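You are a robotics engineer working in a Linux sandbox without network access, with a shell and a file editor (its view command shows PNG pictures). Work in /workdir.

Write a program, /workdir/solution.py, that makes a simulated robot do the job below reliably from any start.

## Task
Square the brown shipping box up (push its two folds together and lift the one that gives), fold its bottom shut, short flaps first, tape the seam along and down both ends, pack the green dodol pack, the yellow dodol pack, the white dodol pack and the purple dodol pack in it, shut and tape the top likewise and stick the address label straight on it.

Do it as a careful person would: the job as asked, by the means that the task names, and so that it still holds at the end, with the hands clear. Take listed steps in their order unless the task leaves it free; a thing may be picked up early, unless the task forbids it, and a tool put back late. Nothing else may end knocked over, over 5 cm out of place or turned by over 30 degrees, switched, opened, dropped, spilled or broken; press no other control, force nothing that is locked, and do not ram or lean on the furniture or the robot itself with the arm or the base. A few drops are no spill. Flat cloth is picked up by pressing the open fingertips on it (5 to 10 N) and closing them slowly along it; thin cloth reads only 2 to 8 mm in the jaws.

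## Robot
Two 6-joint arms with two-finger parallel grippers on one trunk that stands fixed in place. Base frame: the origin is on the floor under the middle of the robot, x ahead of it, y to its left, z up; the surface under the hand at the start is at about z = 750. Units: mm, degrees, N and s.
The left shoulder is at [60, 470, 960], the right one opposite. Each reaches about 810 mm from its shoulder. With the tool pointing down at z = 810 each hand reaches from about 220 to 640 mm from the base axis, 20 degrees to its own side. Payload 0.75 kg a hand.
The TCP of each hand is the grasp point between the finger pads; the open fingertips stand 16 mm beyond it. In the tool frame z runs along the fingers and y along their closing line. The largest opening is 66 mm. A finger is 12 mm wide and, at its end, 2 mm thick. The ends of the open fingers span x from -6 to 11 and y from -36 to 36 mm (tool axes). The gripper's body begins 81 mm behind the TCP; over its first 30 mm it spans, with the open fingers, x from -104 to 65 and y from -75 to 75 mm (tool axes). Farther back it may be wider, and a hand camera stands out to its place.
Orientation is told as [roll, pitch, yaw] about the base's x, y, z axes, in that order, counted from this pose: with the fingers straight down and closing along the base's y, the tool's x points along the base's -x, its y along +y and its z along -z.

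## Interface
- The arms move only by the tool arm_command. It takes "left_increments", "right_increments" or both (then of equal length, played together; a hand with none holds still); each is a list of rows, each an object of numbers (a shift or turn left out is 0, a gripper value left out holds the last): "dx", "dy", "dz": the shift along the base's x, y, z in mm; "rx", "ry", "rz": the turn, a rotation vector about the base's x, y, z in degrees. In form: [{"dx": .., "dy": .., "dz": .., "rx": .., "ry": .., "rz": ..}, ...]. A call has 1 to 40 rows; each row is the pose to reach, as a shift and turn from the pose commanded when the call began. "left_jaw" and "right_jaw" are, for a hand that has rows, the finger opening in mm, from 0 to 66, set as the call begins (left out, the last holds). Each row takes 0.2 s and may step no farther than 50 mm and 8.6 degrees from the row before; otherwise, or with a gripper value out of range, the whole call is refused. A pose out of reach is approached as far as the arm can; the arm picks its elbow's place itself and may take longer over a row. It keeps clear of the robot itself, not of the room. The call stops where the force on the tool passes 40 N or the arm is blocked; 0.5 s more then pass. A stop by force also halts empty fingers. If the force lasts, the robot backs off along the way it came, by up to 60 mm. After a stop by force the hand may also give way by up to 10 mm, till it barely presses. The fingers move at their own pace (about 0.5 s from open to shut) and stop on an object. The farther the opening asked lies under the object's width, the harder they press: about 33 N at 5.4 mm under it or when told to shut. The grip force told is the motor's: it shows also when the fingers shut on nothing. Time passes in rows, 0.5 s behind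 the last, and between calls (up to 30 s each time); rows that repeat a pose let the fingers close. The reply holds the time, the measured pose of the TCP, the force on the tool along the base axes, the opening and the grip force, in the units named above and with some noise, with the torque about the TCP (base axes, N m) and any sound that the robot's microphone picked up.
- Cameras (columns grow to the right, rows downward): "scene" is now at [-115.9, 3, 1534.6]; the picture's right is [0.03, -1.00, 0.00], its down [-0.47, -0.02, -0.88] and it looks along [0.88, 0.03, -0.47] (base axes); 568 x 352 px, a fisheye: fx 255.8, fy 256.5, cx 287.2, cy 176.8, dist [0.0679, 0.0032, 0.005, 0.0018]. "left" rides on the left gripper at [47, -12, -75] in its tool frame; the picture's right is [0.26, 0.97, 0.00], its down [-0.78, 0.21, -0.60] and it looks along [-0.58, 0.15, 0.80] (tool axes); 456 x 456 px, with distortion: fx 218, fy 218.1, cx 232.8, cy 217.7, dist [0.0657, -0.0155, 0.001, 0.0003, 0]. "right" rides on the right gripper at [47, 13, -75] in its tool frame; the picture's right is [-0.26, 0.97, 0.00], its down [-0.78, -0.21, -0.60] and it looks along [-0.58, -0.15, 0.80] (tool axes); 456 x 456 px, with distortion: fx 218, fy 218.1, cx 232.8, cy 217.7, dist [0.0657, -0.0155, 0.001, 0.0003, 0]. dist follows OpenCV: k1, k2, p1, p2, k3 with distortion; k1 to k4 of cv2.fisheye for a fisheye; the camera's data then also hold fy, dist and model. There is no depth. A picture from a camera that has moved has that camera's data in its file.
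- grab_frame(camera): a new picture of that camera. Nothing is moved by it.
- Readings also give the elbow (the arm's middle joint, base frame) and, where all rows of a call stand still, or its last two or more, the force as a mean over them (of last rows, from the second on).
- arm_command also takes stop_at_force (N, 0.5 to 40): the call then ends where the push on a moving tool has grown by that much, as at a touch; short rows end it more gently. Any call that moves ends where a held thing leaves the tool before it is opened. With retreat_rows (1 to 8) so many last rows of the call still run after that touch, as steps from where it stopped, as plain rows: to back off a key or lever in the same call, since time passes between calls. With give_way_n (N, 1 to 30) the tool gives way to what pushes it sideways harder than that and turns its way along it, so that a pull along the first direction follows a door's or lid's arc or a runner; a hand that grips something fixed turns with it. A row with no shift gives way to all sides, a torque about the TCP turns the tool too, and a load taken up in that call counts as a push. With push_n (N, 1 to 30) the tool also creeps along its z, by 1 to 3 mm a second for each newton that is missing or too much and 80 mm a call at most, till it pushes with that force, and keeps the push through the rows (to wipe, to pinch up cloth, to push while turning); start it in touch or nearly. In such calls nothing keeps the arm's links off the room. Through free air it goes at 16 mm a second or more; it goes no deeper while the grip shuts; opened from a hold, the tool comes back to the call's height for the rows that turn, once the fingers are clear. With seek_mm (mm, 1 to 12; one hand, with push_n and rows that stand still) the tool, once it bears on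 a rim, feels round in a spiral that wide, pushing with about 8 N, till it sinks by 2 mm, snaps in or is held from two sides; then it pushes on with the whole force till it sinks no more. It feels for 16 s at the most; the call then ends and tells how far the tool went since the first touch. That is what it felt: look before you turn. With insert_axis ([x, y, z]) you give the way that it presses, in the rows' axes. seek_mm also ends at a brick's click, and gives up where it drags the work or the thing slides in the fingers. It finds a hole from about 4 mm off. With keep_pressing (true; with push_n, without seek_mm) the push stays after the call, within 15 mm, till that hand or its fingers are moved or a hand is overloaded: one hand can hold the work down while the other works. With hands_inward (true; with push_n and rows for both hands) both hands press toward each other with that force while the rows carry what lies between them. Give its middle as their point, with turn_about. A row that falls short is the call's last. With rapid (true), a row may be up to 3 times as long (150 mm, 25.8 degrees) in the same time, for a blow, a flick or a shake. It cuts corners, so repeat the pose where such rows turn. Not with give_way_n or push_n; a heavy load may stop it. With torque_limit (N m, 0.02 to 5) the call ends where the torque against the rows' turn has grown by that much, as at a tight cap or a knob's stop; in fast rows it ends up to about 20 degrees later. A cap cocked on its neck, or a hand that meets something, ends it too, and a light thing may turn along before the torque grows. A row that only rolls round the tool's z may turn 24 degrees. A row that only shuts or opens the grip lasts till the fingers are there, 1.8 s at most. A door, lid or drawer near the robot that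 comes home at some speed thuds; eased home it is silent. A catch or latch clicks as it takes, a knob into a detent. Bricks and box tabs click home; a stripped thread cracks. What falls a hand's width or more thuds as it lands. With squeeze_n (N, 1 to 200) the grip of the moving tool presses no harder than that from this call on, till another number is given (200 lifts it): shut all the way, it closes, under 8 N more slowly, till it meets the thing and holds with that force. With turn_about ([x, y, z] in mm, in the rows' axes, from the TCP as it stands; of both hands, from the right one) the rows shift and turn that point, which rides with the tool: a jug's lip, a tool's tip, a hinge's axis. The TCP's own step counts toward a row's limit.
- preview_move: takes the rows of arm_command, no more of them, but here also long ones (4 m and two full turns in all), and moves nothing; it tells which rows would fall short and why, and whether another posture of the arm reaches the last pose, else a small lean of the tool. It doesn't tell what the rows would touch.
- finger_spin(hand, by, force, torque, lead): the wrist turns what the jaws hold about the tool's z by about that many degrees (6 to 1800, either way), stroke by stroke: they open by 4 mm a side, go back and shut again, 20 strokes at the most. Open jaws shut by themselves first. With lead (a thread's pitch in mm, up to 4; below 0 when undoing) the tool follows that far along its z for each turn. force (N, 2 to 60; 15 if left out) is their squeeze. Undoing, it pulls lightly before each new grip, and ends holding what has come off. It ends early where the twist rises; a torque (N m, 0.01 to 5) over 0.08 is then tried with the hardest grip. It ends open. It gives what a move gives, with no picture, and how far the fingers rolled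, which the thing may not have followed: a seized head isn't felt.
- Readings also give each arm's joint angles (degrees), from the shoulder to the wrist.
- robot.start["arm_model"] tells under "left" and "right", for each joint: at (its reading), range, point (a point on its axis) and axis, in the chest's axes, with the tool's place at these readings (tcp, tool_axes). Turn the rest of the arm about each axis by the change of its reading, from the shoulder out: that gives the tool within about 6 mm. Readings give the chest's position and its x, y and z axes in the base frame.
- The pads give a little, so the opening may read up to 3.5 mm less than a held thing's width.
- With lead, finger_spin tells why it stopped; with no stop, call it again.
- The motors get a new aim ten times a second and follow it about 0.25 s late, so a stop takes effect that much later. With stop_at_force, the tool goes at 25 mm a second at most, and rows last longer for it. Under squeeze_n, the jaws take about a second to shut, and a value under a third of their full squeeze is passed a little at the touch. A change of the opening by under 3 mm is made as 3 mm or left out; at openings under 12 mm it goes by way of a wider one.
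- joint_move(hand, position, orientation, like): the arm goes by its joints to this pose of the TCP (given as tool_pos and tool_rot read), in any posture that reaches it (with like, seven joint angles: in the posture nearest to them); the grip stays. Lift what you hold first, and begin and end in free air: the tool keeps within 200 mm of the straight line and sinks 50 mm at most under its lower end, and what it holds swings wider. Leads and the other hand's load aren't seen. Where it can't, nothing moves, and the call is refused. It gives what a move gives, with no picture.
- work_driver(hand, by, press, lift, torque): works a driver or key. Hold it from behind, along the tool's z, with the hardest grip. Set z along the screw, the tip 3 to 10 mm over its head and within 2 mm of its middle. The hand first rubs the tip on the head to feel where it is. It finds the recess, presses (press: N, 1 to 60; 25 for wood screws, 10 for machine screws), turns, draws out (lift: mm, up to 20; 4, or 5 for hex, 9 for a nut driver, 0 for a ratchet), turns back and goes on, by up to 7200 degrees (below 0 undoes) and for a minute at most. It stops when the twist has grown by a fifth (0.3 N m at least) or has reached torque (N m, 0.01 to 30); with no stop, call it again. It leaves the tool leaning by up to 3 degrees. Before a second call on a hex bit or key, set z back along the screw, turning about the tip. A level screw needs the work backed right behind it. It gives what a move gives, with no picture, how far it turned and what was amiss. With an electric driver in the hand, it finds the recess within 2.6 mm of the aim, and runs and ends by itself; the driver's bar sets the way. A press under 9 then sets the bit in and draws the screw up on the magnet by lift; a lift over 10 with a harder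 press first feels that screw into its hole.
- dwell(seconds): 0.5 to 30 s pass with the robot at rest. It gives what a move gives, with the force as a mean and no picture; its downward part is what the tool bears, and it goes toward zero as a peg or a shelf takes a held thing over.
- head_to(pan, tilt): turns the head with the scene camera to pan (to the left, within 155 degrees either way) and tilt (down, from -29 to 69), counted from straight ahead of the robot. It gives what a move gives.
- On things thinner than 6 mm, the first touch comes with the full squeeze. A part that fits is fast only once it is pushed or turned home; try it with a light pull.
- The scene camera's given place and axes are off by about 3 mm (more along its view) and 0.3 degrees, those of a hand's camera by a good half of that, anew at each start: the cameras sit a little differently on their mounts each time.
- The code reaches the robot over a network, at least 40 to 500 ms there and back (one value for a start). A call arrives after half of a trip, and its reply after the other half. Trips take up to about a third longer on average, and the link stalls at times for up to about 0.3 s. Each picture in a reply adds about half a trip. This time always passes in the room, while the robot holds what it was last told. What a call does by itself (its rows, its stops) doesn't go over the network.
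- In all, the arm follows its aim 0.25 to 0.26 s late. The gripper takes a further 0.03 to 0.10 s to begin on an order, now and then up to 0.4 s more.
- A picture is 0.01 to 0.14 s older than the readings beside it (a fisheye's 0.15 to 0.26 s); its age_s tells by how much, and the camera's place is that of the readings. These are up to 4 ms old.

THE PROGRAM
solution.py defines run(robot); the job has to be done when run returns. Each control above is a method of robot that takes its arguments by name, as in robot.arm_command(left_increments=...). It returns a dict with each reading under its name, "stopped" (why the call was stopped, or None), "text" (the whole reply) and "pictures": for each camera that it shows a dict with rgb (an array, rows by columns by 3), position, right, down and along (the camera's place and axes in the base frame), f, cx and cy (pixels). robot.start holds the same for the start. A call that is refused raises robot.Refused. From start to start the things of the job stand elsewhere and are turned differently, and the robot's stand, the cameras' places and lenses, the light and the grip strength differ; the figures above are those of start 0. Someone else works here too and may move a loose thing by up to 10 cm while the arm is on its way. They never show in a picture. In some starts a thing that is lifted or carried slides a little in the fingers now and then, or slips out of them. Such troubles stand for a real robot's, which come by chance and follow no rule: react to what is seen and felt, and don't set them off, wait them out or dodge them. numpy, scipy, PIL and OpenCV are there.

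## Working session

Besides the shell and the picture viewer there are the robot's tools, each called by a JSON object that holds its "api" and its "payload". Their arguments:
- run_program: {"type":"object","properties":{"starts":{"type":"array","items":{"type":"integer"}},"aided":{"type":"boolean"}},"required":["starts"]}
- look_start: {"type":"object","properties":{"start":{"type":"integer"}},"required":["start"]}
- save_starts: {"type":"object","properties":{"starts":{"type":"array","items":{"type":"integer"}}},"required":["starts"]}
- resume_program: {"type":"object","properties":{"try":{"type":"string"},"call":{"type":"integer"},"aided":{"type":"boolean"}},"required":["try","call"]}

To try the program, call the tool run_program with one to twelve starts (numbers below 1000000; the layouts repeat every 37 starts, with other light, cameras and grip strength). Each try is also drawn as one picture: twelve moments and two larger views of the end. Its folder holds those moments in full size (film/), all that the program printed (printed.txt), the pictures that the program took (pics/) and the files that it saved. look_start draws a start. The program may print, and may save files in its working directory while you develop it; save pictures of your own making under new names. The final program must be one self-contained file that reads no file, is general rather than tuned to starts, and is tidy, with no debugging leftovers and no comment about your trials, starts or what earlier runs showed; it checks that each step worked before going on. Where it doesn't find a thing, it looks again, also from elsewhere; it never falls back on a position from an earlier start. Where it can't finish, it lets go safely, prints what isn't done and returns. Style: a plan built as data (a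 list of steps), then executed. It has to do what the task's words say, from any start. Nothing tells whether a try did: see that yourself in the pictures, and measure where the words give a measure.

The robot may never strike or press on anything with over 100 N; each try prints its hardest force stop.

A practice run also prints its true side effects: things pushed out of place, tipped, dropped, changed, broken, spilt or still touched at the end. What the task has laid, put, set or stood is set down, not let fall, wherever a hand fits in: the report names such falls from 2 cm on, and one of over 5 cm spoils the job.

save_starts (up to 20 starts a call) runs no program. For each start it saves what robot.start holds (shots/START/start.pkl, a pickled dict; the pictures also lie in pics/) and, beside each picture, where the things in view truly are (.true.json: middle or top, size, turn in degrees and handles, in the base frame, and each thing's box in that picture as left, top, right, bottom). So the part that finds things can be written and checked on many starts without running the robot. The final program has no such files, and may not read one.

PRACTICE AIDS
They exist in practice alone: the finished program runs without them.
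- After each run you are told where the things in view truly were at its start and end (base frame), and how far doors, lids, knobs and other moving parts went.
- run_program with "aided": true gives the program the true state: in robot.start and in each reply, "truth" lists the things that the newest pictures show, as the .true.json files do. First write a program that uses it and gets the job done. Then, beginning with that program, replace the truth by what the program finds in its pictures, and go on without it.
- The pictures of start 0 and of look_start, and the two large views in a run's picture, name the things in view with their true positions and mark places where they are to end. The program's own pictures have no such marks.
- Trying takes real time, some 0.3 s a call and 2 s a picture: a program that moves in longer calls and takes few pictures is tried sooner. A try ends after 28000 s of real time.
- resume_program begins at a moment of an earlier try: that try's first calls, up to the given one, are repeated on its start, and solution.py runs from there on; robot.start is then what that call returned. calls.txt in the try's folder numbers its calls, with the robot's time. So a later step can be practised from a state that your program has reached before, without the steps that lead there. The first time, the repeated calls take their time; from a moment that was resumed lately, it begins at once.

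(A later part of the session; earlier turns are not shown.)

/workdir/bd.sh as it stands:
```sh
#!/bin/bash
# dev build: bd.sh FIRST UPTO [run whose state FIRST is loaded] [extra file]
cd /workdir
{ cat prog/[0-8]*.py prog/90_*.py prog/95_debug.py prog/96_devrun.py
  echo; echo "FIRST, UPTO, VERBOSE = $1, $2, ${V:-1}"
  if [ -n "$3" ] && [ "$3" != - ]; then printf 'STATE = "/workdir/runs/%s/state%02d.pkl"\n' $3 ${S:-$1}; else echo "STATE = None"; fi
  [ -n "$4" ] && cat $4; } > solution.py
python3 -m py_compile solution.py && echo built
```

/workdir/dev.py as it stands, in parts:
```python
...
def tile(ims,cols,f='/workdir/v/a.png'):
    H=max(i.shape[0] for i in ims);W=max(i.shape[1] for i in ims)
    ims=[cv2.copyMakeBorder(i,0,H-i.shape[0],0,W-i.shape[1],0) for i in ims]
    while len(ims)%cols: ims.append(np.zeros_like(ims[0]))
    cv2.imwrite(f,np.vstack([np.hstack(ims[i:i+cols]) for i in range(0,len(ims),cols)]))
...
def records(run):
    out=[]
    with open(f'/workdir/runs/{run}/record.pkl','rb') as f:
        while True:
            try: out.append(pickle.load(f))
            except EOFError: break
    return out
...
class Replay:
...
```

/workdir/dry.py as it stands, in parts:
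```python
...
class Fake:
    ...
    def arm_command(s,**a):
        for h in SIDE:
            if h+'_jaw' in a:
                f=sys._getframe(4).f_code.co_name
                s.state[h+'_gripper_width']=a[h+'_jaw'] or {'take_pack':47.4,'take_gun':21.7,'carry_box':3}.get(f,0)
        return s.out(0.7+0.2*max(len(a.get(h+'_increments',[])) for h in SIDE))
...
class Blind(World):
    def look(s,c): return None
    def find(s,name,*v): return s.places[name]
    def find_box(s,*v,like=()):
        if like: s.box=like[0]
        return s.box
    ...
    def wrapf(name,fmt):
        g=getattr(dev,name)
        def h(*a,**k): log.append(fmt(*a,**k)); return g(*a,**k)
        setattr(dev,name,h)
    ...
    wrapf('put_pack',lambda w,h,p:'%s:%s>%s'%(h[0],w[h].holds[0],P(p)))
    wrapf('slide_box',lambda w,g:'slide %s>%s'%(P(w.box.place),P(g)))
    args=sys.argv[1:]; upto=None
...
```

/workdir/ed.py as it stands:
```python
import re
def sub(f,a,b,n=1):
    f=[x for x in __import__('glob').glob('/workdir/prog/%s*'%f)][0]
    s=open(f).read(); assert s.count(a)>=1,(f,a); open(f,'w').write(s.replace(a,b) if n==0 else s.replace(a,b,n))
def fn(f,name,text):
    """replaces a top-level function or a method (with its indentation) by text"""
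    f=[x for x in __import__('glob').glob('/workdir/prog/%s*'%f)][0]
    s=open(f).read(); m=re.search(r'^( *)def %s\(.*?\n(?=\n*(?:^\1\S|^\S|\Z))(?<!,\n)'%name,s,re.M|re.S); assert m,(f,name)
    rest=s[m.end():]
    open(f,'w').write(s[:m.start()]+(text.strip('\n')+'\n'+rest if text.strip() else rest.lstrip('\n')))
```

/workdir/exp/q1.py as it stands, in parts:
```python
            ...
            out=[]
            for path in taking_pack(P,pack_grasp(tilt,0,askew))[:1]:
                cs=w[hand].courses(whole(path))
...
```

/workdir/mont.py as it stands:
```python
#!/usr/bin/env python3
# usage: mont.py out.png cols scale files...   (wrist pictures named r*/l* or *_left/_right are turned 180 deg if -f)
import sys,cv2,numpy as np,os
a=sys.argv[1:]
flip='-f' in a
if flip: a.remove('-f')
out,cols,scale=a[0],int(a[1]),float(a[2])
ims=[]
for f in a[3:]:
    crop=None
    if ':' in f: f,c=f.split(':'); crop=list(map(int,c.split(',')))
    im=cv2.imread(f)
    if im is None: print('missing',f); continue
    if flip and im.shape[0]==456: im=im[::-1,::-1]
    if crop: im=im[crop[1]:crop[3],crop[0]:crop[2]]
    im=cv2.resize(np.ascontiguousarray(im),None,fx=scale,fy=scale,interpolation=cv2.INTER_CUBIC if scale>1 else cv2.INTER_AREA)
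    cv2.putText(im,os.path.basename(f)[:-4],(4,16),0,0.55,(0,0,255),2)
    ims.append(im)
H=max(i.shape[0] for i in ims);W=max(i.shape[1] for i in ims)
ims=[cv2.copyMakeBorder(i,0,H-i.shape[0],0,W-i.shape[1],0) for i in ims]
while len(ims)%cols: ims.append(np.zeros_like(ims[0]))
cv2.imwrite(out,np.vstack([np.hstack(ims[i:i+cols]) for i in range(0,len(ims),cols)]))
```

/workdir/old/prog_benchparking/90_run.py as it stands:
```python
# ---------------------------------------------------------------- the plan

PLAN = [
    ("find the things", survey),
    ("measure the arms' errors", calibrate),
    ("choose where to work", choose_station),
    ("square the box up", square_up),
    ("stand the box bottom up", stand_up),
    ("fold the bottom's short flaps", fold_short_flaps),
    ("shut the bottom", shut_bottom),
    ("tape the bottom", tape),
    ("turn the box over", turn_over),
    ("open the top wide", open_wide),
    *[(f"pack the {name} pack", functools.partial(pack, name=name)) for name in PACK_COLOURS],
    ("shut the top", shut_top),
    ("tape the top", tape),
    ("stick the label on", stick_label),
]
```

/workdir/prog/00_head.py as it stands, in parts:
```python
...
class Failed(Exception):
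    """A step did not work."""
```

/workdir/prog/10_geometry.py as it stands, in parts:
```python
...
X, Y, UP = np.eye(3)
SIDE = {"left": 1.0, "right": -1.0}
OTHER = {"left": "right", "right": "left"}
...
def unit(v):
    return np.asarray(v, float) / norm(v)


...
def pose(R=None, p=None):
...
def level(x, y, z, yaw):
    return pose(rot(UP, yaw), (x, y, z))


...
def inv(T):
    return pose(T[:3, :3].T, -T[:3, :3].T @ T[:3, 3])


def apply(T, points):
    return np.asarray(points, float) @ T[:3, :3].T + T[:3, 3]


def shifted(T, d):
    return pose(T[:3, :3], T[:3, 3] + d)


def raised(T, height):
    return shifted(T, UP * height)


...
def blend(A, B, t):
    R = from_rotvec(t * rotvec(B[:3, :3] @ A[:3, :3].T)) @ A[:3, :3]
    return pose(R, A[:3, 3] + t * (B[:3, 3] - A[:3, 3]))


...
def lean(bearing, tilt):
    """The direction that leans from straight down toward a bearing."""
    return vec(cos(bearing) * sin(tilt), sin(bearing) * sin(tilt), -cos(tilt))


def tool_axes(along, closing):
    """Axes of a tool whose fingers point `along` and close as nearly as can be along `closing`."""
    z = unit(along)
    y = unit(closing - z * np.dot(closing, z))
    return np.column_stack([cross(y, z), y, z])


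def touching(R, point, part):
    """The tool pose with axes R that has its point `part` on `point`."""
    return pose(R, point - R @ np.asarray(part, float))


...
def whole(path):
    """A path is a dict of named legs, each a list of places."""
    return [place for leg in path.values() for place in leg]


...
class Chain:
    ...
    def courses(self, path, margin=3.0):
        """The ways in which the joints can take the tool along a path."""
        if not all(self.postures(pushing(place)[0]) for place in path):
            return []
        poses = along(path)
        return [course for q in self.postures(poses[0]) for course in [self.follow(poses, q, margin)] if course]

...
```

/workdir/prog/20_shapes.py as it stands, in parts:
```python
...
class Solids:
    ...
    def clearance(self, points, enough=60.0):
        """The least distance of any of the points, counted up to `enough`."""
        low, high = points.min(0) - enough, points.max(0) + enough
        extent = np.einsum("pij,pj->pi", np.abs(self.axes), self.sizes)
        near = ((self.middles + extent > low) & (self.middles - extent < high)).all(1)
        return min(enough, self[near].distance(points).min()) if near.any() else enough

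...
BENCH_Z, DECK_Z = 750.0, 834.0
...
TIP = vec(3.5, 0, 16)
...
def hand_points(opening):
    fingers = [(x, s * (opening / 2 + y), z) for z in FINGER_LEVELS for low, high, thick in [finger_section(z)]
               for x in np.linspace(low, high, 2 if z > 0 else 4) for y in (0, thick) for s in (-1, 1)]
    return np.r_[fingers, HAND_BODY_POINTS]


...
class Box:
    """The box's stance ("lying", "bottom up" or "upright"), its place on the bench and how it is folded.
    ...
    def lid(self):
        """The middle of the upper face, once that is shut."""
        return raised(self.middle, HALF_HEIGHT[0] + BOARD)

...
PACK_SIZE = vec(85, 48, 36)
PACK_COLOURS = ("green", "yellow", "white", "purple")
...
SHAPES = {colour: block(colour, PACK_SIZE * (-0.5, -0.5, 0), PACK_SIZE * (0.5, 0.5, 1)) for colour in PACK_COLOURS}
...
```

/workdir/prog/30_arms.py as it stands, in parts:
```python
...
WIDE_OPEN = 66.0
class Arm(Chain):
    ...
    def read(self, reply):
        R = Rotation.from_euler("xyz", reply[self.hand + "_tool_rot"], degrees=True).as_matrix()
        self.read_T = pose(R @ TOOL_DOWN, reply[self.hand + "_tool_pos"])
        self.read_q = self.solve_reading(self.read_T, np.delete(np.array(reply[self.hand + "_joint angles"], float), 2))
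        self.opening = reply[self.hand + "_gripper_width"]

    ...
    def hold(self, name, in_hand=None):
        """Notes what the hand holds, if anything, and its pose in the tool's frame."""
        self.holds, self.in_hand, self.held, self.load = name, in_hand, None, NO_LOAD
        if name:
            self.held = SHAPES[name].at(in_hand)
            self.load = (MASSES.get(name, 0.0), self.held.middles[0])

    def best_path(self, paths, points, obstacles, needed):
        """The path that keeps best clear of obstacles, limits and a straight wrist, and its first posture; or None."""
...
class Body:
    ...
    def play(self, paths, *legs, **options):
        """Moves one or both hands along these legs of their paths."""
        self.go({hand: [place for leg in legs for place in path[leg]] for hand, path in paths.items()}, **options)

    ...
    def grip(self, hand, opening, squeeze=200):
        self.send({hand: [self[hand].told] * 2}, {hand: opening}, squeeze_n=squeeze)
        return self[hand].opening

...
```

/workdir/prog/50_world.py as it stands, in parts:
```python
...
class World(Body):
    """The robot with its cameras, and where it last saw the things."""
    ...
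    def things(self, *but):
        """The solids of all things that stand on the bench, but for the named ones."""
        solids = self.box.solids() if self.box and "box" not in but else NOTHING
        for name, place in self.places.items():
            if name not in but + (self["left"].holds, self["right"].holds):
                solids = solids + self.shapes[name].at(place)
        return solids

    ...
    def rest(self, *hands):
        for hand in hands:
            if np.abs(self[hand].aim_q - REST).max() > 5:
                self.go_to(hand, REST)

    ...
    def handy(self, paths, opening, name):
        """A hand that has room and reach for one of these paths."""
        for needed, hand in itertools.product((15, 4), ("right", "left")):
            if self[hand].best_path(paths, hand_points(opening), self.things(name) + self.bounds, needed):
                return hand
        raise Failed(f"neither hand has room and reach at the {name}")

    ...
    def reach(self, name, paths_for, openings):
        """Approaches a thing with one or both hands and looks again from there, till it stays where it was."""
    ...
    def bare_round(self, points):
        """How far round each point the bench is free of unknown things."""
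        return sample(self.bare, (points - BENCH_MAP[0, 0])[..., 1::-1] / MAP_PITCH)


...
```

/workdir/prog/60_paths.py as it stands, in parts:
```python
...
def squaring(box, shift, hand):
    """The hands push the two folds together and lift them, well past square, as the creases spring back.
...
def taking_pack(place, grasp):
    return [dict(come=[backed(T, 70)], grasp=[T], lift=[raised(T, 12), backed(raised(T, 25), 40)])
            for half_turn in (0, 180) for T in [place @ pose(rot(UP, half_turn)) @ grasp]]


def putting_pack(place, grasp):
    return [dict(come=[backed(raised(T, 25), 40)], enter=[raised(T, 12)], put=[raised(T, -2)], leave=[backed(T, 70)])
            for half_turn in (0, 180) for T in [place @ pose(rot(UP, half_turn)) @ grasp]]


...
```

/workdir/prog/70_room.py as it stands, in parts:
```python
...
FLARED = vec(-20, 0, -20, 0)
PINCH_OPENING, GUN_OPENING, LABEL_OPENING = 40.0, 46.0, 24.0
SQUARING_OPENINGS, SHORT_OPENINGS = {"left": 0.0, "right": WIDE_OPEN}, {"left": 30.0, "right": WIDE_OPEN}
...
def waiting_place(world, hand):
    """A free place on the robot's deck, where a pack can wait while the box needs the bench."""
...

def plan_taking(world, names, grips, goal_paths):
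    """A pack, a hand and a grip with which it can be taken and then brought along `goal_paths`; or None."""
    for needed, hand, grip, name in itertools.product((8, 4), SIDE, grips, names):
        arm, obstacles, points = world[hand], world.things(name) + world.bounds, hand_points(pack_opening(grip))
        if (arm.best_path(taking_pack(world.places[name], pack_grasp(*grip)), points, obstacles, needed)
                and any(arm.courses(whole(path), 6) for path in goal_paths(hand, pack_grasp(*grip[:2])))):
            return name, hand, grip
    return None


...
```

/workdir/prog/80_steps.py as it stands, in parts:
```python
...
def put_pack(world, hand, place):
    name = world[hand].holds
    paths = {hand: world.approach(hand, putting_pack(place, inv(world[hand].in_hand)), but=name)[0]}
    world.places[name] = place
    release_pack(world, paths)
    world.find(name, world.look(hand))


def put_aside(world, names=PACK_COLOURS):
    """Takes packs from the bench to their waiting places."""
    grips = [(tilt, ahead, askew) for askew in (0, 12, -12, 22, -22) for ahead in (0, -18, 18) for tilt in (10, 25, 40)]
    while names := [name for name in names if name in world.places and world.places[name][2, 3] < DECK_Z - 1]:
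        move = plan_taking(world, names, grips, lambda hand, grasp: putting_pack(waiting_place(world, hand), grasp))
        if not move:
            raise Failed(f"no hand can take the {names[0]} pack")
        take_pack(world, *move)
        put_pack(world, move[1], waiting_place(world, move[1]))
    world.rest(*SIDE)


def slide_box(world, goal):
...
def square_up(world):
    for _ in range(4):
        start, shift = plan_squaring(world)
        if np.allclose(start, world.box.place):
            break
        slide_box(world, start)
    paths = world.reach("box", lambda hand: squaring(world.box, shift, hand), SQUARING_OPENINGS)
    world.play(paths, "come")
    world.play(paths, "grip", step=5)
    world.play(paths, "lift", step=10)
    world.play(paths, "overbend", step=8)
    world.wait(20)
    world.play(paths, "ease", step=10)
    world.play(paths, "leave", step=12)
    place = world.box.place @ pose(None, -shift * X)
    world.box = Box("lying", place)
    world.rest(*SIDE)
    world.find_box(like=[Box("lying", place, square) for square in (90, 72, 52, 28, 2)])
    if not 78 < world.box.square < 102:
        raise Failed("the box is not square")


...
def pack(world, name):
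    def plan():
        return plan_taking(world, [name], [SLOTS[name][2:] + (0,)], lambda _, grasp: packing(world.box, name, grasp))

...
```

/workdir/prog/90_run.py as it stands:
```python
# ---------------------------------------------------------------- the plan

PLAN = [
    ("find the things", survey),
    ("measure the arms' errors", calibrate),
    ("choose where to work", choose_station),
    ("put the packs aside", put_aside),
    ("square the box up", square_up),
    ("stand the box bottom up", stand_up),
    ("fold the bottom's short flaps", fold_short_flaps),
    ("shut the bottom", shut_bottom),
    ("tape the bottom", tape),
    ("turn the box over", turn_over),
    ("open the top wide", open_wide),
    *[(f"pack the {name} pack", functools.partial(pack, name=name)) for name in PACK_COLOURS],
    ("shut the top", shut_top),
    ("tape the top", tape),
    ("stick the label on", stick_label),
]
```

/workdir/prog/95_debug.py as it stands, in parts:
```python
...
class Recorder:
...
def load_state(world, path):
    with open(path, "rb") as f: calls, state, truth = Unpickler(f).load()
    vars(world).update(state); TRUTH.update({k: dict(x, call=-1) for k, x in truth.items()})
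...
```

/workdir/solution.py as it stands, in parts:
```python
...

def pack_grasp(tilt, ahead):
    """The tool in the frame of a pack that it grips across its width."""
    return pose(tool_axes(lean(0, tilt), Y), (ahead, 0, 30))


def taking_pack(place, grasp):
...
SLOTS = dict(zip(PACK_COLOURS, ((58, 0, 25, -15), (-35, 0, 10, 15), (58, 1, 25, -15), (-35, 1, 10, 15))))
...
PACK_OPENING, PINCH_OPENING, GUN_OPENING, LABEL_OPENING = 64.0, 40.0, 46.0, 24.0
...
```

```bash
cd /workdir; python3 - <<'E'
from ed import *
fn('60','sliding','''
def sliding(place, goal, spots, force):
    """Two fingertips press on a thing at one of these spots and draw it over the bench."""
    paths = []
    for spot, (tilt, bearing), side in itertools.product(spots, ((0, 0), (20, -90), (20, 90), (30, -40), (30, 40)), (1, -1)):
        start = touching(tool_axes(lean(bearing, tilt), side * lean(bearing + 90, 90)), apply(place, spot), TIP)
        end = goal @ inv(place) @ start
        push = 2 * unit(end[:3, 3] - start[:3, 3] + 1e-6) - force * UP
        paths.append(dict(come=[raised(start, 45), raised(start, 6)], press=[(start, push * UP)],
                          draw=[(blend(start, end, 0.1), push), (end, push)], leave=[end, raised(end, 45)]))
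    return paths
''')
fn('60','pack_grasp','''
def pack_grasp(tilt, ahead):
    """The tool in the frame of a pack that it grips across its width."""
    return pose(tool_axes(lean(0, tilt), Y), (ahead, 0, 30))
''')
fn('70','pack_opening','')
fn('70','plan_taking','''
def plan_taking(world, names, grasps, goal_paths):
    """A pack, a hand and a grasp with which it can be taken and then brought along `goal_paths`; or None."""
    for needed, hand, grasp, name in itertools.product((8, 4), SIDE, grasps, names):
        arm, obstacles = world[hand], world.things(name) + world.bounds
        if (arm.best_path(taking_pack(world.places[name], grasp), hand_points(PACK_OPENING), obstacles, needed)
                and any(arm.courses(whole(path), 6) for path in goal_paths(hand, grasp))):
            return name, hand, grasp
    return None


def freer_place(world, name):
    """A place nearby, with more room round it, to which a pack can be drawn."""
    place, others, points = world.places[name], world.things(name), SHAPES[name].points()
    goals = [shifted(place, 55 * lean(bearing, 90)) for bearing in (180, 155, 205, 130, 230)]
    goals = [goal for goal in goals if world.bare_round(apply(goal, points)).min() > 10]
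    if not goals:
        raise Failed(f"no hand can take the {name} pack")
    return max(goals, key=lambda goal: others.clearance(apply(goal, points), 40))
''')
sub('70','PINCH_OPENING, GUN_OPENING, LABEL_OPENING = 40.0','PACK_OPENING, PINCH_OPENING, GUN_OPENING, LABEL_OPENING = 61.0, 40.0')
fn('80','take_pack','''
def take_pack(world, name, hand, grasp):
    world.rest(OTHER[hand])
    paths = world.reach(name, lambda _: taking_pack(world.places[name], grasp), {hand: PACK_OPENING})
    world.play(paths, "come", "grasp", step=12)
    if not 43 < world.grip(hand, 0, squeeze=12) < 51:
        raise Failed(f"the {name} pack is not square between the fingers")
    world[hand].hold(name, inv(grasp))
    world.play(paths, "lift", step=12)
''')
fn('80','put_aside','''
def slide(world, name, goal):
    """Draws the box or a pack over the bench."""
    def paths_for(_):
        if name != "box":
            return sliding(world.places[name], goal, [PACK_SIZE * UP], 8)
        if world.box.stance == "lying":
            return sliding(world.box.place, goal, [(x, 0, 11) for x in (-50, 50, -120, 120)], 11)
        return sliding(world.box.place, goal, [(0, -20, world.box.lid[2, 3] - BENCH_Z)], 16)

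    opening = WIDE_OPEN if name == "box" else 15.0
    hand = world.handy(paths_for(None), opening, name)
    world.rest(OTHER[hand])
    paths = world.reach(name, paths_for, {hand: opening})
    world.play(paths, "come")
    world.play(paths, "press", "draw", step=6, turn=2)
    world.play(paths, "leave", step=10)
    if name == "box":
        world.box.place = goal
        world.rest(hand)
        world.find_box()
    else:
        world.places[name] = goal
        world.find(name, world.look(hand))


def put_aside(world, names=PACK_COLOURS):
    """Takes packs from the bench to their waiting places."""
    grasps = [pack_grasp(tilt, ahead) for ahead in (0, -18, 18) for tilt in (10, 25, 40)]
    for _ in range(9):
        names = [name for name in names if world.places[name][2, 3] < DECK_Z - 1]
        if not names:
            return world.rest(*SIDE)
        move = plan_taking(world, names, grasps, lambda hand, grasp: putting_pack(waiting_place(world, hand), grasp))
        if move:
            take_pack(world, *move)
            put_pack(world, move[1], waiting_place(world, move[1]))
        else:
            name = min(names, key=lambda name: world.places[name][0, 3])
            slide(world, name, freer_place(world, name))
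    raise Failed("the packs cannot be put aside")
''')
fn('80','slide_box','')
sub('80','slide_box(world, start)','slide(world, "box", start)')
sub('80','[SLOTS[name][2:] + (0,)]','[pack_grasp(*SLOTS[name][2:])]')
s=open('dry.py').read()
s=s.replace("""wrapf('slide_box',lambda w,g:'slide %s>%s'%(P(w.box.place),P(g)))""","""wrapf('slide',lambda w,n,g:'slide %s %s>%s'%(n,P(w.places.get(n,w.box.place)),P(g)))""")
open('dry.py','w').write(s)
E
time python3 dry.py -5 all 2>&1 | sed 's/l:\([gywp]\)>[^ ]*/\1/g; s/r:\([gywp]\)>[^ ]*/R\1/g' | grep "FAIL\|slide [gywp]\|Err\|Trace"; ./bd.sh 3 99 061_start20
```

```text
19 st 385,-40 y w p slide green 579,98,-106>529,121,-106 g sq 442,-91,-72 t213 cpu1
built
real	1m24.046s
user	1m23.414s
sys	0m0.306s
```

```bash
cd /workdir; ./bd.sh 0 99 -
```

```text
built
```

{"api": "run_program", "payload": {"starts": [20,19], "aided": true}}

```text
start 20: the program ran to its end; ended at 249 s after 81 calls; force stops 0; side effects: order soursop is still touched; order ginger is still touched; picture: runs/062_start20/film.png
truly, at the start (base frame, mm): brown shipping box middle [432.0, -9.0, 752.0], turned -85.0 degrees; green dodol pack middle [311.0, 299.0, 768.0], turned 112.0 degrees; brown shipping box inside top [390.0, -13.0, 833.0], turned -85.0 degrees; yellow dodol pack middle [347.0, 173.0, 768.0], turned 86.0 degrees; white dodol pack middle [416.0, 288.0, 768.0], turned -13.0 degrees; purple dodol pack middle [472.0, 182.0, 768.0], turned -49.0 degrees; address label middle [576.0, 194.0, 825.0], turned -87.0 degrees; brown shipping box left bottom flap middle [344.0, 14.0, 758.0], turned to 0.0 degrees (shut 90.0, open 0.0); brown shipping box front bottom flap middle [343.0, -16.0, 752.0], turned to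 0.0 degrees (shut 90.0, open 0.0); brown shipping box left wall middle [429.0, 21.0, 758.0], turned to 2.0 degrees (shut 90.0, open 0.0); brown shipping box back bottom flap middle [356.0, -176.0, 761.0], turned to 0.0 degrees (shut 90.0, open 0.0); brown shipping box back wall middle [444.0, -169.0, 761.0], turned to 178.0 degrees (shut 90.0, open 0.0); brown shipping box left top flap middle [514.0, 27.0, 758.0], turned to 0.0 degrees (shut 90.0, open 0.0); brown shipping box front top flap middle [520.0, -2.0, 752.0], turned to 0.0 degrees (shut 90.0, open 0.0); brown shipping box back top flap middle [533.0, -162.0, 761.0], turned to 0.0 degrees (shut 90.0, open 0.0); label feeder middle [614.0, 195.0, 787.0], turned -87.0 degrees
truly, at the end (base frame, mm): brown shipping box middle [432.0, -9.0, 752.0], turned -85.0 degrees; green dodol pack middle [59.0, 76.0, 851.0], turned 90.0 degrees; brown shipping box inside top [390.0, -13.0, 833.0], turned -85.0 degrees; yellow dodol pack middle [-42.0, 79.0, 851.0], turned 90.0 degrees; white dodol pack middle [414.0, 291.0, 768.0], turned -13.0 degrees; purple dodol pack middle [472.0, 182.0, 768.0], turned -49.0 degrees; address label middle [576.0, 194.0, 825.0], turned -87.0 degrees; label feeder middle [614.0, 195.0, 787.0], turned -87.0 degrees; brown shipping box left wall middle [429.0, 21.0, 758.0], turned to 2.0 degrees (shut 90.0, open 0.0); brown shipping box left top flap middle [514.0, 27.0, 758.0], turned to 0.0 degrees (shut 90.0, open 0.0); brown shipping box left bottom flap middle [344.0, 14.0, 758.0], turned to 0.0 degrees (shut 90.0, open 0.0); brown shipping box front top flap middle [520.0, -2.0, 752.0], turned to 0.0 degrees (shut 90.0, open 0.0); brown shipping box front bottom flap middle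 [343.0, -16.0, 752.0], turned to 0.0 degrees (shut 90.0, open 0.0); spare tape roll middle [820.0, 248.0, 774.0], turned 90.0 degrees; dodol bar middle [388.0, -672.0, 769.0], turned -87.0 degrees; dodol bar middle [322.0, -672.0, 769.0], turned -90.0 degrees
truly, parts that move: brown shipping box left bottom flap turns from 90 (shut) to 0 (open) degrees: 0 at the start, 0 to 0 on the way, 0 at the end; brown shipping box front bottom flap turns from 90 (shut) to 0 (open) degrees: 0 at the start, 0 to 0 on the way, 0 at the end; brown shipping box left wall turns from 90 (shut) to 0 (open) degrees: 2 at the start, 2 to 2 on the way, 2 at the end; brown shipping box back bottom flap turns from 90 (shut) to 0 (open) degrees: 0 at the start, 0 to 0 on the way, 0 at the end; brown shipping box back wall turns from 90 (shut) to 0 (open) degrees: 178 at the start, 178 to 178 on the way, 178 at the end; brown shipping box left top flap turns from 90 (shut) to 0 (open) degrees: 0 at the start, 0 to 0 on the way, 0 at the end; brown shipping box front top flap turns from 90 (shut) to 0 (open) degrees: 0 at the start, 0 to 0 on the way, 0 at the end; brown shipping box back top flap turns from 90 (shut) to 0 (open) degrees: 0 at the start, 0 to 0 on the way, 0 at the end
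0 find the things call 6 t 15 cpu 4 
    7 box l 437 -87 -85 sq 2 [0 0 0 0]
1 measure the arms' errors call 49 t 181 cpu 7 
2 choose where to work call 49 t 181 cpu 0 
    52 green 2.2 3.7 -0.8
    61 green 0.5 2.9 -1.0
    63 yellow 2.3 3.5 -0.2
    72 yellow 1.0 3.3 -0.4
    74 white 2.7 4.1 0.1
FAILED 78 a move was stopped: stopped in row 7 (left hand): the held thing left the tool; the commanded pose is now the measured one [('put_aside', 1744), ('take_pack', 1688), ('play', 652), ('go', 647), ('send', 637)] []
box l 439 -86 -86 sq 2 [0 0 0 0] TRUE sq 2 [0 0 0 0] err -2.9 0.4 -0.8 yaw -0.5 tilt 0

start 19: the program ran to its end; ended at 414 s after 129 calls; force stops 0; side effects: order soursop is still touched; order ginger is still touched; order coconut is still touched; order yam is still touched; picture: runs/062_start19/film.png
truly, at the start (base frame, mm): brown shipping box middle [448.0, -110.0, 752.0], turned -72.0 degrees; green dodol pack middle [579.0, 98.0, 768.0], turned -106.0 degrees; brown shipping box inside top [408.0, -123.0, 833.0], turned -72.0 degrees; yellow dodol pack middle [356.0, 136.0, 768.0], turned 172.0 degrees; white dodol pack middle [512.0, 193.0, 768.0], turned 3.0 degrees; purple dodol pack middle [493.0, 93.0, 768.0], turned -104.0 degrees; address label middle [669.0, 146.0, 825.0], turned -102.0 degrees; brown shipping box left bottom flap middle [358.0, -108.0, 758.0], turned to 0.0 degrees (shut 90.0, open 0.0); brown shipping box front bottom flap middle [363.0, -138.0, 752.0], turned to 0.0 degrees (shut 90.0, open 0.0); brown shipping box left wall middle [438.0, -81.0, 758.0], turned to 2.0 degrees (shut 90.0, open 0.0); brown shipping box back bottom flap middle [413.0, -290.0, 761.0], turned to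 0.0 degrees (shut 90.0, open 0.0); brown shipping box back wall middle [498.0, -262.0, 761.0], turned to 178.0 degrees (shut 90.0, open 0.0); brown shipping box left top flap middle [519.0, -55.0, 758.0], turned to 0.0 degrees (shut 90.0, open 0.0); brown shipping box front top flap middle [532.0, -82.0, 752.0], turned to 0.0 degrees (shut 90.0, open 0.0); brown shipping box back top flap middle [582.0, -234.0, 761.0], turned to 0.0 degrees (shut 90.0, open 0.0)
truly, at the end (base frame, mm): green dodol pack middle [-41.0, 213.0, 851.0], turned -90.0 degrees; brown shipping box inside top [411.0, -127.0, 833.0], turned -72.0 degrees; yellow dodol pack middle [57.0, 81.0, 851.0], turned 90.0 degrees; white dodol pack middle [-43.0, 81.0, 851.0], turned -90.0 degrees; purple dodol pack middle [56.0, 212.0, 851.0], turned -91.0 degrees; address label middle [669.0, 146.0, 825.0], turned -102.0 degrees; red tape gun middle [512.0, -501.0, 779.0], turned -8.0 degrees
truly, parts that move: brown shipping box left bottom flap turns from 90 (shut) to 0 (open) degrees: 0 at the start, 0 to 0 on the way, 0 at the end; brown shipping box front bottom flap turns from 90 (shut) to 0 (open) degrees: 0 at the start, 0 to 0 on the way, 0 at the end; brown shipping box left wall turns from 90 (shut) to 0 (open) degrees: 2 at the start, 2 to 2 on the way, 2 at the end; brown shipping box back bottom flap turns from 90 (shut) to 0 (open) degrees: 0 at the start, 0 to 0 on the way, 0 at the end; brown shipping box back wall turns from 90 (shut) to 0 (open) degrees: 178 at the start, 178 to 178 on the way, 178 at the end; brown shipping box left top flap turns from 90 (shut) to 0 (open) degrees: 0 at the start, 0 to 0 on the way, 0 at the end; brown shipping box front top flap turns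 from 90 (shut) to 0 (open) degrees: 0 at the start, 0 to 0 on the way, 0 at the end; brown shipping box back top flap turns from 90 (shut) to 0 (open) degrees: 0 at the start, 0 to 0 on the way, 0 at the end
0 find the things call 6 t 14 cpu 4 
    7 box l 476 -184 -72 sq 2 [0 0 0 0]
1 measure the arms' errors call 50 t 188 cpu 7 
2 choose where to work call 50 t 188 cpu 0 
    53 yellow 2.0 -0.1 0.0
    62 yellow 1.7 0.0 -0.4
    64 white 3.9 0.5 0.8
    73 white 0.9 1.0 -0.7
    76 purple 3.8 0.8 0.7
    86 purple 2.3 -0.1 0.7
    90 green 1.4 1.2 1.2
    94 green 1.3 1.6 1.3
    97 green 3.5 0.7 -0.5
    107 green 1.8 -0.5 0.3
3 put the packs aside call 109 t 338 cpu 4 
    115 box l 475 -185 -72 sq 2 [0 0 0 0] TRUE sq 2 [0 0 0 0] err -0.4 2.8 -0.2 yaw 0.1 tilt 0
    126 box l 478 -190 -72 sq 2 [0 0 0 0]
FAILED 126 the box is not square [('square_up', 1796)] []
box l 478 -190 -72 sq 2 [0 0 0 0]
```

```bash
cd /workdir; cat >> dev.py <<'E'
def trace(run,a,b=None,hands='lr'):
    log=records(run)
    for i in range(a,min(b or 9999,len(log))):
        n,g,r=log[i]
        if n=='grab_frame': print(i,'pic',g['camera']); continue
        if 'refused' in r: print(i,n,'REFUSED',r['refused'][:200]); continue
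        s=' | '.join('%s %s F%s j%.1f'%(h[0],np.round(r[h+'_tool_pos']).astype(int),np.round(r[h+'_wrist_force']).astype(int),r[h+'_gripper_width']) for h in SIDE if h[0] in hands)
        extra=[l for l in r['text'].split('\n') if 'heard' in l or 'reach' in l or 'stopped' in l]
        print(i,n[:5],'t%.0f'%r['time_s'],s,*extra)
def pics(run,*calls,cols=3,s=1.0,f='/workdir/v/a.png'):
    log=records(run); ims=[]
    for i in calls:
        n,g,r=log[i]; c=g['camera']; im=cv2.imdecode(r['pictures'][c]['rgb'],1)[:,:,::-1]
        if c!='scene': im=im[::-1,::-1]
        im=cv2.resize(np.ascontiguousarray(im),None,fx=s,fy=s,interpolation=cv2.INTER_CUBIC); cv2.putText(im,'%d %s'%(i,c),(4,16),0,0.55,(0,0,255),2); ims.append(im)
    tile(ims,cols,f)
E
python3 -c "
from dev import *
trace('062_start20',73,hands='l'); trace('062_start19',110)
pics('062_start20',74,79,80); pics('062_start19',113,114,115,126,cols=2,f='v/b.png')"
```

```text
73 arm_c t241 l [409 298 847] F[ 3 -1  5] j61.6
74 pic left
75 arm_c t243 l [418 293 779] F[-8  4  4] j61.6
76 arm_c t245 l [420 294 778] F[-5  2  5] j47.4
77 arm_c t248 l [414 296 845] F[-1  1  2] j23.7 stopped in row 7 (left hand): the held thing left the tool; the commanded pose is now the measured one
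78 joint t248 l [415 295 847] F[-1  0 -6] j7.4
79 pic scene
80 pic left
81 pic right
110 arm_c t340 l [ 361  532 1170] F[-7 -2 -7] j0.0 | r [ 366 -524 1185] F[0 0 0] j66.0
111 arm_c t348 l [406  11 820] F[-4  6  2] j0.0 | r [ 366 -524 1185] F[0 0 0] j66.0
112 arm_c t353 l [406  10 818] F[-3  5  2] j0.0 | r [ 533 -369  837] F[-12  -2   2] j66.0
113 pic left
114 pic right
115 pic scene
116 arm_c t356 l [404  13 775] F[ 2 -2  4] j0.0 | r [ 534 -366  794] F[ 3 -1  4] j66.0
117 arm_c t358 l [412  -2 757] F[-10  14   5] j0.0 | r [ 529 -353  777] F[10  0 -2] j66.0
118 arm_c t365 l [399   7 852] F[ 0  1 -6] j0.0 | r [ 469 -178  927] F[-12  -8  -2] j66.0
119 arm_c t368 l [417 -13 923] F[-8 12 -1] j0.0 | r [ 462 -154  935] F[14  9  0] j66.0
120 dwell t389 l [416 -15 922] F[-2  3  1] j0.0 | r [ 462 -155  939] F[ 6  3 -2] j66.0
121 arm_c t393 l [394  20 771] F[ 0 -2  3] j0.0 | r [ 474 -193  932] F[14 10  1] j66.0
122 arm_c t395 l [387  42 827] F[ 8 -7 -7] j0.0 | r [ 481 -215  991] F[ 1  0 -6] j66.0
123 arm_c t404 l [ 390  492 1150] F[ 2  0 -5] j0.0 | r [ 482 -216  996] F[ 6  4 -2] j66.0
124 arm_c t405 l [ 359  531 1172] F[ 2  0 -6] j0.0 | r [ 482 -216  996] F[ 7  4 -2] j66.0
125 arm_c t411 l [ 358  533 1174] F[ 3  1 -2] j0.0 | r [ 359 -523 1175] F[ 9 -1  7] j66.0
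126 pic scene
127 pic scene
128 pic left
129 pic right
```

View /workdir/v/a.png

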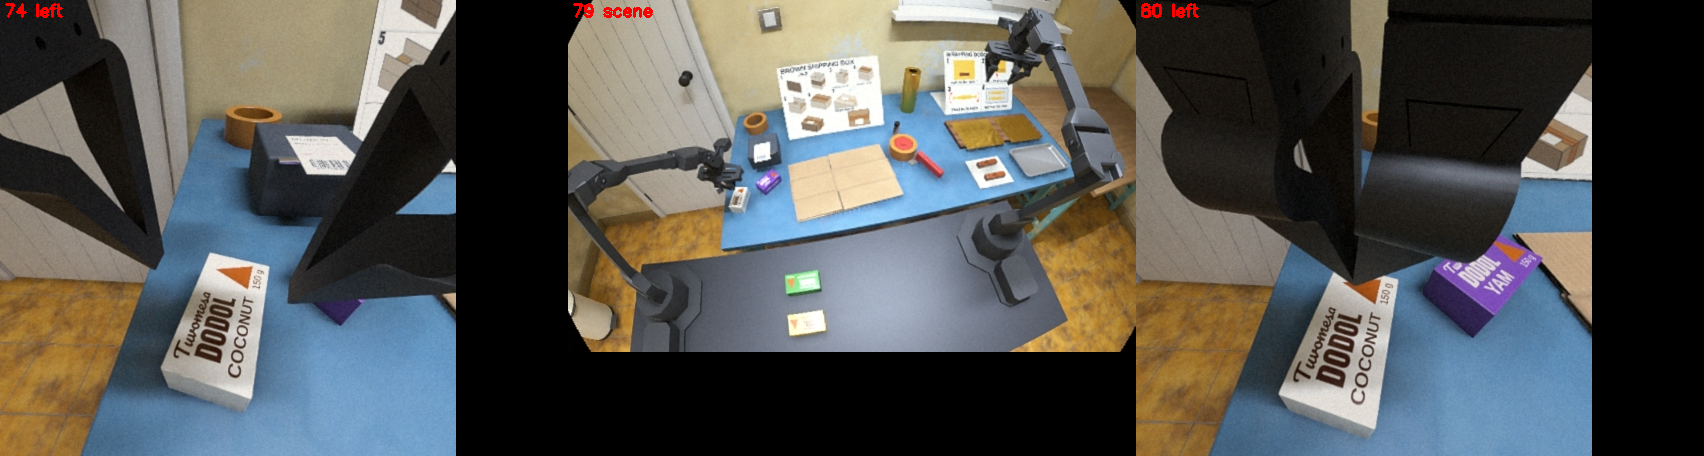

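```bash
cd /workdir; ls runs/062_start19/film; python3 mont.py v/a.png 2 1.2 runs/062_start19/film/1[01]* runs/062_start19/film/09*
```

```text
00_0s.png
01_14s.png
02_40s.png
03_74s.png
04_108s.png
05_139s.png
06_180s.png
07_211s.png
08_269s.png
09_322s.png
10_411s.png
11_414s.png
```

View /workdir/v/b.png

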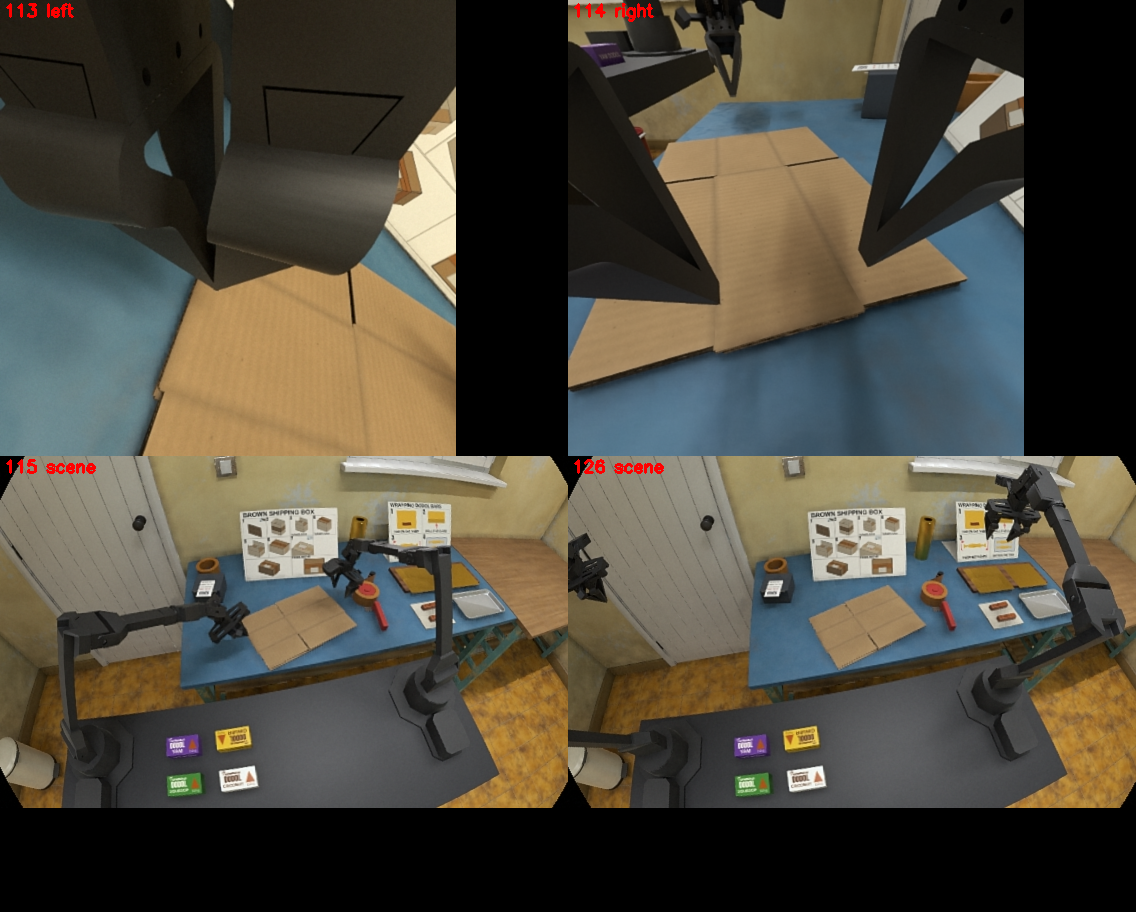

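```bash
cd /workdir; ls exp; cat exp/e8.py
```

```text
c1.py
c2.py
c3.py
c4.py
c5.py
c6.py
c7.py
cal.py
cal2.py
colours.py
e1.py
e10.py
e11.py
e12.py
e13.py
e14.py
e15.py
e16.py
e17.py
e18.py
e19.py
e2.py
e20.py
e21.py
e22.py
e23.py
e24.py
e25.py
e26.py
e27.py
e28.py
e29.py
e3.py
e30.py
e31.py
e32.py
e33.py
e34.py
e35.py
e36.py
e37.py
e38.py
e39.py
e4.py
e40.py
e41.py
e42.py
e43.py
e44.py
e45.py
e46.py
e47.py
e5.py
e6.py
e7.py
e8.py
e9.py
find1.py
fit_lag.py
layouts.py
p1.py
p2.py
p3.py
p4.py
p5.py
p6.py
q1.py
s1.py
s2.py
t1.py
t2.py
tables.py
x1.py

def run(robot):
    b = begin(robot)
    b.call("head_to", pan=-12, tilt=52)
    x0, yB = 440, -207
    PL, PR = vec(3, -3, 12), vec(12, 0, 12)
    def hands(theta, alpha, pre, shift=0, lift=0):
        k = min(theta / 70, 1)
        a, be = math.radians(alpha), math.radians(theta - alpha)
        out = 3 * k - pre
        A = vec(x0, yB - shift + 220 * math.cos(a), 754.5 + 220 * math.sin(a))
        C = vec(x0, yB - shift - 160 * math.cos(be), 756 + 160 * math.sin(be))
        d = unit(A - C)
        RL = tool_axes(lean(-90, 30 + 15 * k), (0, 1, 0))
        RR = tool_axes(lean(90, 10 - 13 * k), (1, 0, 0))
        if RR[1, 0] < 0: RR = RR @ rot(UP, 180)
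        return touching(RL, A + d * out + UP * lift, PL), touching(RR, C - d * out + UP * lift, PR)
    def go(states, **kw):
        p = [hands(*s) for s in states]
        return b.go({"left": [x[0] for x in p], "right": [x[1] for x in p]}, **kw)
    def rep(tag):
        A, C = apply(b["left"].T, PL), apply(b["right"].T, PR)
        d = np.linalg.norm(A - C)
        print(tag, "A", A, "C", C, "theta %.0f" % math.degrees(math.acos(np.clip(((d - 5) ** 2 - 220 ** 2 - 160 ** 2) / 2 / 220 / 160, -1, 1))), b["left"].force, b["right"].force)
        boxtruth(snap(b, "scene", "s_" + tag).reply)
    go([(2, 0, -12, 0, 120), (2, 0, -12, 0, 15)], jaws={"left": 0, "right": 66})
    b.settle("left", "right")
    go([(2, 0, -12, 0, 0)], step=6); show(b, "down")
    go([(2, 0, 7, 0, 0)], step=5); rep("in")
    last = 2
    for th in (12, 30, 60, 90, 112):
        go([(t, 0.22 * t, 7, max(0, t - 12) * 0.9) for t in np.linspace(last, th, 5)[1:]], step=12); rep("t%d" % th)
        last = th
    snap(b, "left", "l0"); snap(b, "right", "r0")
    go([(100, 12, 4, 90), (92, 4, 0, 90)], step=8); rep("relax")
    go([(92, 2, -25, 90), (92, 2, -40, 90, 60)], step=8); rep("off")
    b.call("dwell", seconds=20); rep("wait")
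```

```bash
cd /workdir; cat >> dev.py <<'E'
def world_at(run,state,call,log=None):
    log=log or records(run); w=World(Recorder(Replay(run))); load_state(w,f'/workdir/runs/{run}/state%02d.pkl'%state)
    r=[x[2] for x in log[:call+1] if 'left_tool_pos' in x[2]][-1]
    for a in w.arms.values(): a.read(r)
    return w
E
python3 - <<'E'
from dev import *
log=records('062_start19')
for c in (116,117,118):
    w=world_at('062_start19',4,c,log); B=level(475,-185,750,-72)
    for h in SIDE:
        a=w[h]; print(c,h,'tip',apply(inv(B)@a.T,TIP), 'low',apply(a.T,hand_points(a.opening))[:,2].min().round(1), [apply(inv(B)@a.T,(11,s*33,16)) for s in (1,-1)] if h=='right' else '', a.q)
for h in SIDE: print(h,w[h].offsets,w[h].shoulder-w[h].nominal.shoulder,w[h].bias.round(2).tolist())
for h in SIDE:
    p=squaring(Box('lying',B,2),0,h)[0]
    print(h,[apply(inv(B)@T,TIP) for T in p['come'][1:]+p['grip']+p['lift'][:3]])
for x in log[115][2]['truth']:
    if 'box' in x['name']: print(x['name'],x['centre'],x['size'] if 'size' in x else '')
E
```

```text
116 left tip [-201.5   -2.    17.7] low 766.6  [48.2 43.3 83.8 26.1 26.7 45.7]
116 right tip [191.3   3.2  25.4] low 774.0 [array([199. , -29.7,  24. ]), array([198.5,  36.3,  24.3])] [   8.3   40.9   81.    10.8   59.9 -105.6]
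117 left tip [-184.     0.9   -0.1] low 748.8  [48.5 48.5 77.3 24.7 28.6 47.5]
117 right tip [177.1   2.3   9. ] low 757.7 [array([184.6, -30.7,   7.7]), array([184.4,  35.3,   7.8])] [   9.9   42.2   82.1   11.2   57.4 -104.5]
118 left tip [-197.7   -1.7   97. ] low 845.5  [46.  32.7 93.9 58.9 21.2 14.4]
118 right tip [ -8.6  -1.3 159.6] low 909.1 [array([ -0.7, -34.3, 160.2]), array([ -1.4,  31.7, 159.9])] [ 36.7  34.   65.6  -3.1  81.6 -71.4]
left [-1.3 -0.1 -0.3  4.7 -2.3  0.7] [-6.8  4.9 -2.2] [[-0.12, -0.21, -0.09, 0.02, -0.05, 0.11], [0.14, 0.24, -0.14, -0.08, 0.14, 0.04]]
right [-0.2  0.4 -0.3  0.5 -1.6  2.7] [-4.7  1.5 -0. ] [[-0.02, -0.28, 0.3, 0.02, 0.1, -0.22], [-0.0, 0.17, -0.07, 0.04, -0.02, -0.23]]
left [array([-202.6,   -0.5,   14.5]), array([-202.6,   -0.5,   -0.5]), array([-182.6,   -0.5,   -0.3]), array([-181.8,   -0.5,    7.9]), array([-179.7,   -0.5,   16.1]), array([-176.2,   -0.5,   24.2])]
right [array([193. ,   0. ,  24.1]), array([193. ,   0. ,   9.1]), array([173. ,  -0. ,   8.9]), array([172.4,   0. ,  28.1]), array([170.6,   0. ,  46.9]), array([167.4,   0. ,  65.1])]
brown shipping box [448.0, -110.0, 752.0] [220.0, 96.0, 4.0]Traceback (most recent call last):
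  File "<stdin>", line 12, in <module>
KeyError: 'centre'
```

```bash
cd /workdir; cat exp/e47.py; sed -n 1,60p exp/e45.py
```

```text
def run(robot):
    b = begin(robot, sync=False)
    R, L = b["right"], b["left"]
    for h in SIDE: b.swing(h, b[h].T, b[h].q)
    S = pose(rot(UP, -35.4), (424, -49, 851.5))
    def label(tag, *cams):
        for cam in cams or ("left",): v = snap(b, cam, tag + cam)
        x = truth(v.reply).get("address label")
        print(tag, L.opening, heard(b), errs(b), x and (apply(inv(S), x["centre"]), x["yaw"], x["tilt"], x["foot_top_z"]))
    def hand(tip, pitch): return S @ touching(tool_axes(lean(0, 90 - pitch), (0, 0, 1)), tip, (3.5, 0, 16))
    def press(x, z, f=0): return S @ touching(tool_axes(lean(90, 20), (0, 1, 0)) if 0 else rot((1, 0, 0), 0) @ tool_axes((0, 0, -1), (0, 1, 0)), (x, -25, z), (3.5, 0, 16)), -f * UP
    path, q = route(b, "right", [press(35, 90), press(35, 0), press(-40, 0)])
    b.move("left", hand((-18, -25, 60), 30), step=10); b.settle("left")
    b.move("left", hand((-18, -25, 44), 30), step=4); label("touch")
    b.move("left", hand((-26, -25, 28), 28), hand((-31, -25, 14), 27), hand((-33, -25, 5), 27), step=4); label("low")
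    b.swing("right", shifted(path[0][0], (0, -60, 60)), q); b.move("right", path[0], jaw=36); b.settle("right"); label("see", "right")
    b.move("right", press(33, 12)); b.move("right", press(33, 0), press(33, 0, 8), step=4); print("gap", hands_gap(b)); label("press", "right")
    b.move("right", press(15, 0, 8), step=4); print("gap", hands_gap(b))
    b.move("left", hand((-33, -25, 9), 27), jaw=12, hold=3); label("open", "right", "left")
    b.move("left", hand((-55, -25, 9), 27), step=3); label("back", "right", "left")
    b.move("left", hand((-100, 0, 40), 27), hand((-140, 120, 120), 27), step=15)
    b.move("right", press(-38, 0, 8), step=4); b.move("right", press(-38, 70), press(20, 90)); label("done", "scene", "right")

def run(robot):
    b = begin(robot, sync=False)
    R, L = b["right"], b["left"]
    R.load = (0.4, vec(50, 0, 45))
    r = snap(b, "scene", "s0").reply
    S = station(quiet_box(b, "held")[0], 851.5)
    L.tip = vec(11, 0, 16)
    b.swing("left", (finger(S, "left", -11, 31, 0, 35, 62, 0, 1), -26 * UP), L.q)
    quiet_box(b, "pressed")
    H = gun_in_hand(b, GUN_H, r)
    R.tip = apply(H, ROLLER)
    b.swing("right", R.T, R.q)
    at = lambda *a, **k: roller_at(S, H, *a, **k)
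    def measure():
        if DRY or "red tape gun" not in truth(b.reply): return H
        with contextlib.redirect_stdout(io.StringIO()): return gun_in_hand(b, H, b.reply)
    def step(*poses, **kw):
        if b.move("right", *poses, **dict(dict(step=5, turn=3), **kw)): raise Failed("stop")
        G = inv(S) @ R.T @ measure()
        print(apply(G, ROLLER).round().astype(int).tolist(), "t%.0f" % math.degrees(math.atan2(G[0, 0], -G[2, 0])), R.opening, "".join(heard(b))[7:], end=" | ")
    b.move("right", at(150, 40, 0, -130), at(150, -20, 0, 0), at(145, -52), turn=5); b.settle("right")
    snap(b, "scene"); H = measure()
    step(at(130, -52), at(123.5, -52), at(123.5, -52, f=(-3, 0)), hold=2)
    for z in (-44, -36, -28, -20, -10): step(at(123.5, z, f=(-3, 0)))
    step(at(123.5, -2, f=(-2, 0))); step(at(125, 8), at(122, 20), at(103, 20)); H = measure()
    step(at(103, 10), at(103, 10, f=(0, -8)), hold=2)
    for x in (90, 75, 55, 35): step(at(x, 10, (100 - x) / 6.5, f=(0, -8)))
    print(); snap(b, "scene", "a")
    b.move("left", finger(S, "left", -11, 31, 0, 35, 62, 0, 1), finger(S, "left", -11, 31, 15, 35, 62, 0, 1), finger(S, "left", 10, 90, 40, 50, 30), step=12)
    for x, t in ((10, 18), (-15, 27), (-40, 36)): step(at(x, 10, t, f=(0, -9)))
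    H = measure()
    S = station(quiet_box(b, "mid")[0], 851.5)
    for x, t in ((-60, 42), (-80, 46)): step(at(x, 10, t, f=(0, -9)))
    hold = lambda z: finger(S, "left", 45, 8, z, 50, 25)
    b.move("left", hold(25), hold(0), (hold(0), -20 * UP), step=8)
    for x, t in ((-92, 48), (-104, 50), (-113, 52)): step(at(x, 10, t, f=(0, -9)))
    for a, f in ((30, 6), (60, 4), (90, 3)):
        c, s = math.cos(math.radians(a)), math.sin(math.radians(a))
        step(at(-113.5 - 10 * s, 10 * c, 55, f=(f * s, -f * c)), step=3)
    for z in (-8, -16, -26, -36, -46, -56): step(at(-123.5, z, 57, f=(3.5, 0)))
    print(); snap(b, "scene", "b")
    step(at(-124, -56, 45, f=(3, 0))); step(at(-126, -56, 35, f=(3, 0)))
    step(at(-150, -56, 35)); step(at(-160, 20, 20, -30), at(-160, 60, 20, -160), step=15)
    b.move("left", hold(30), shifted(hold(100), (-30, 130, 0)))
    print(); quiet_box(b, "end")
```

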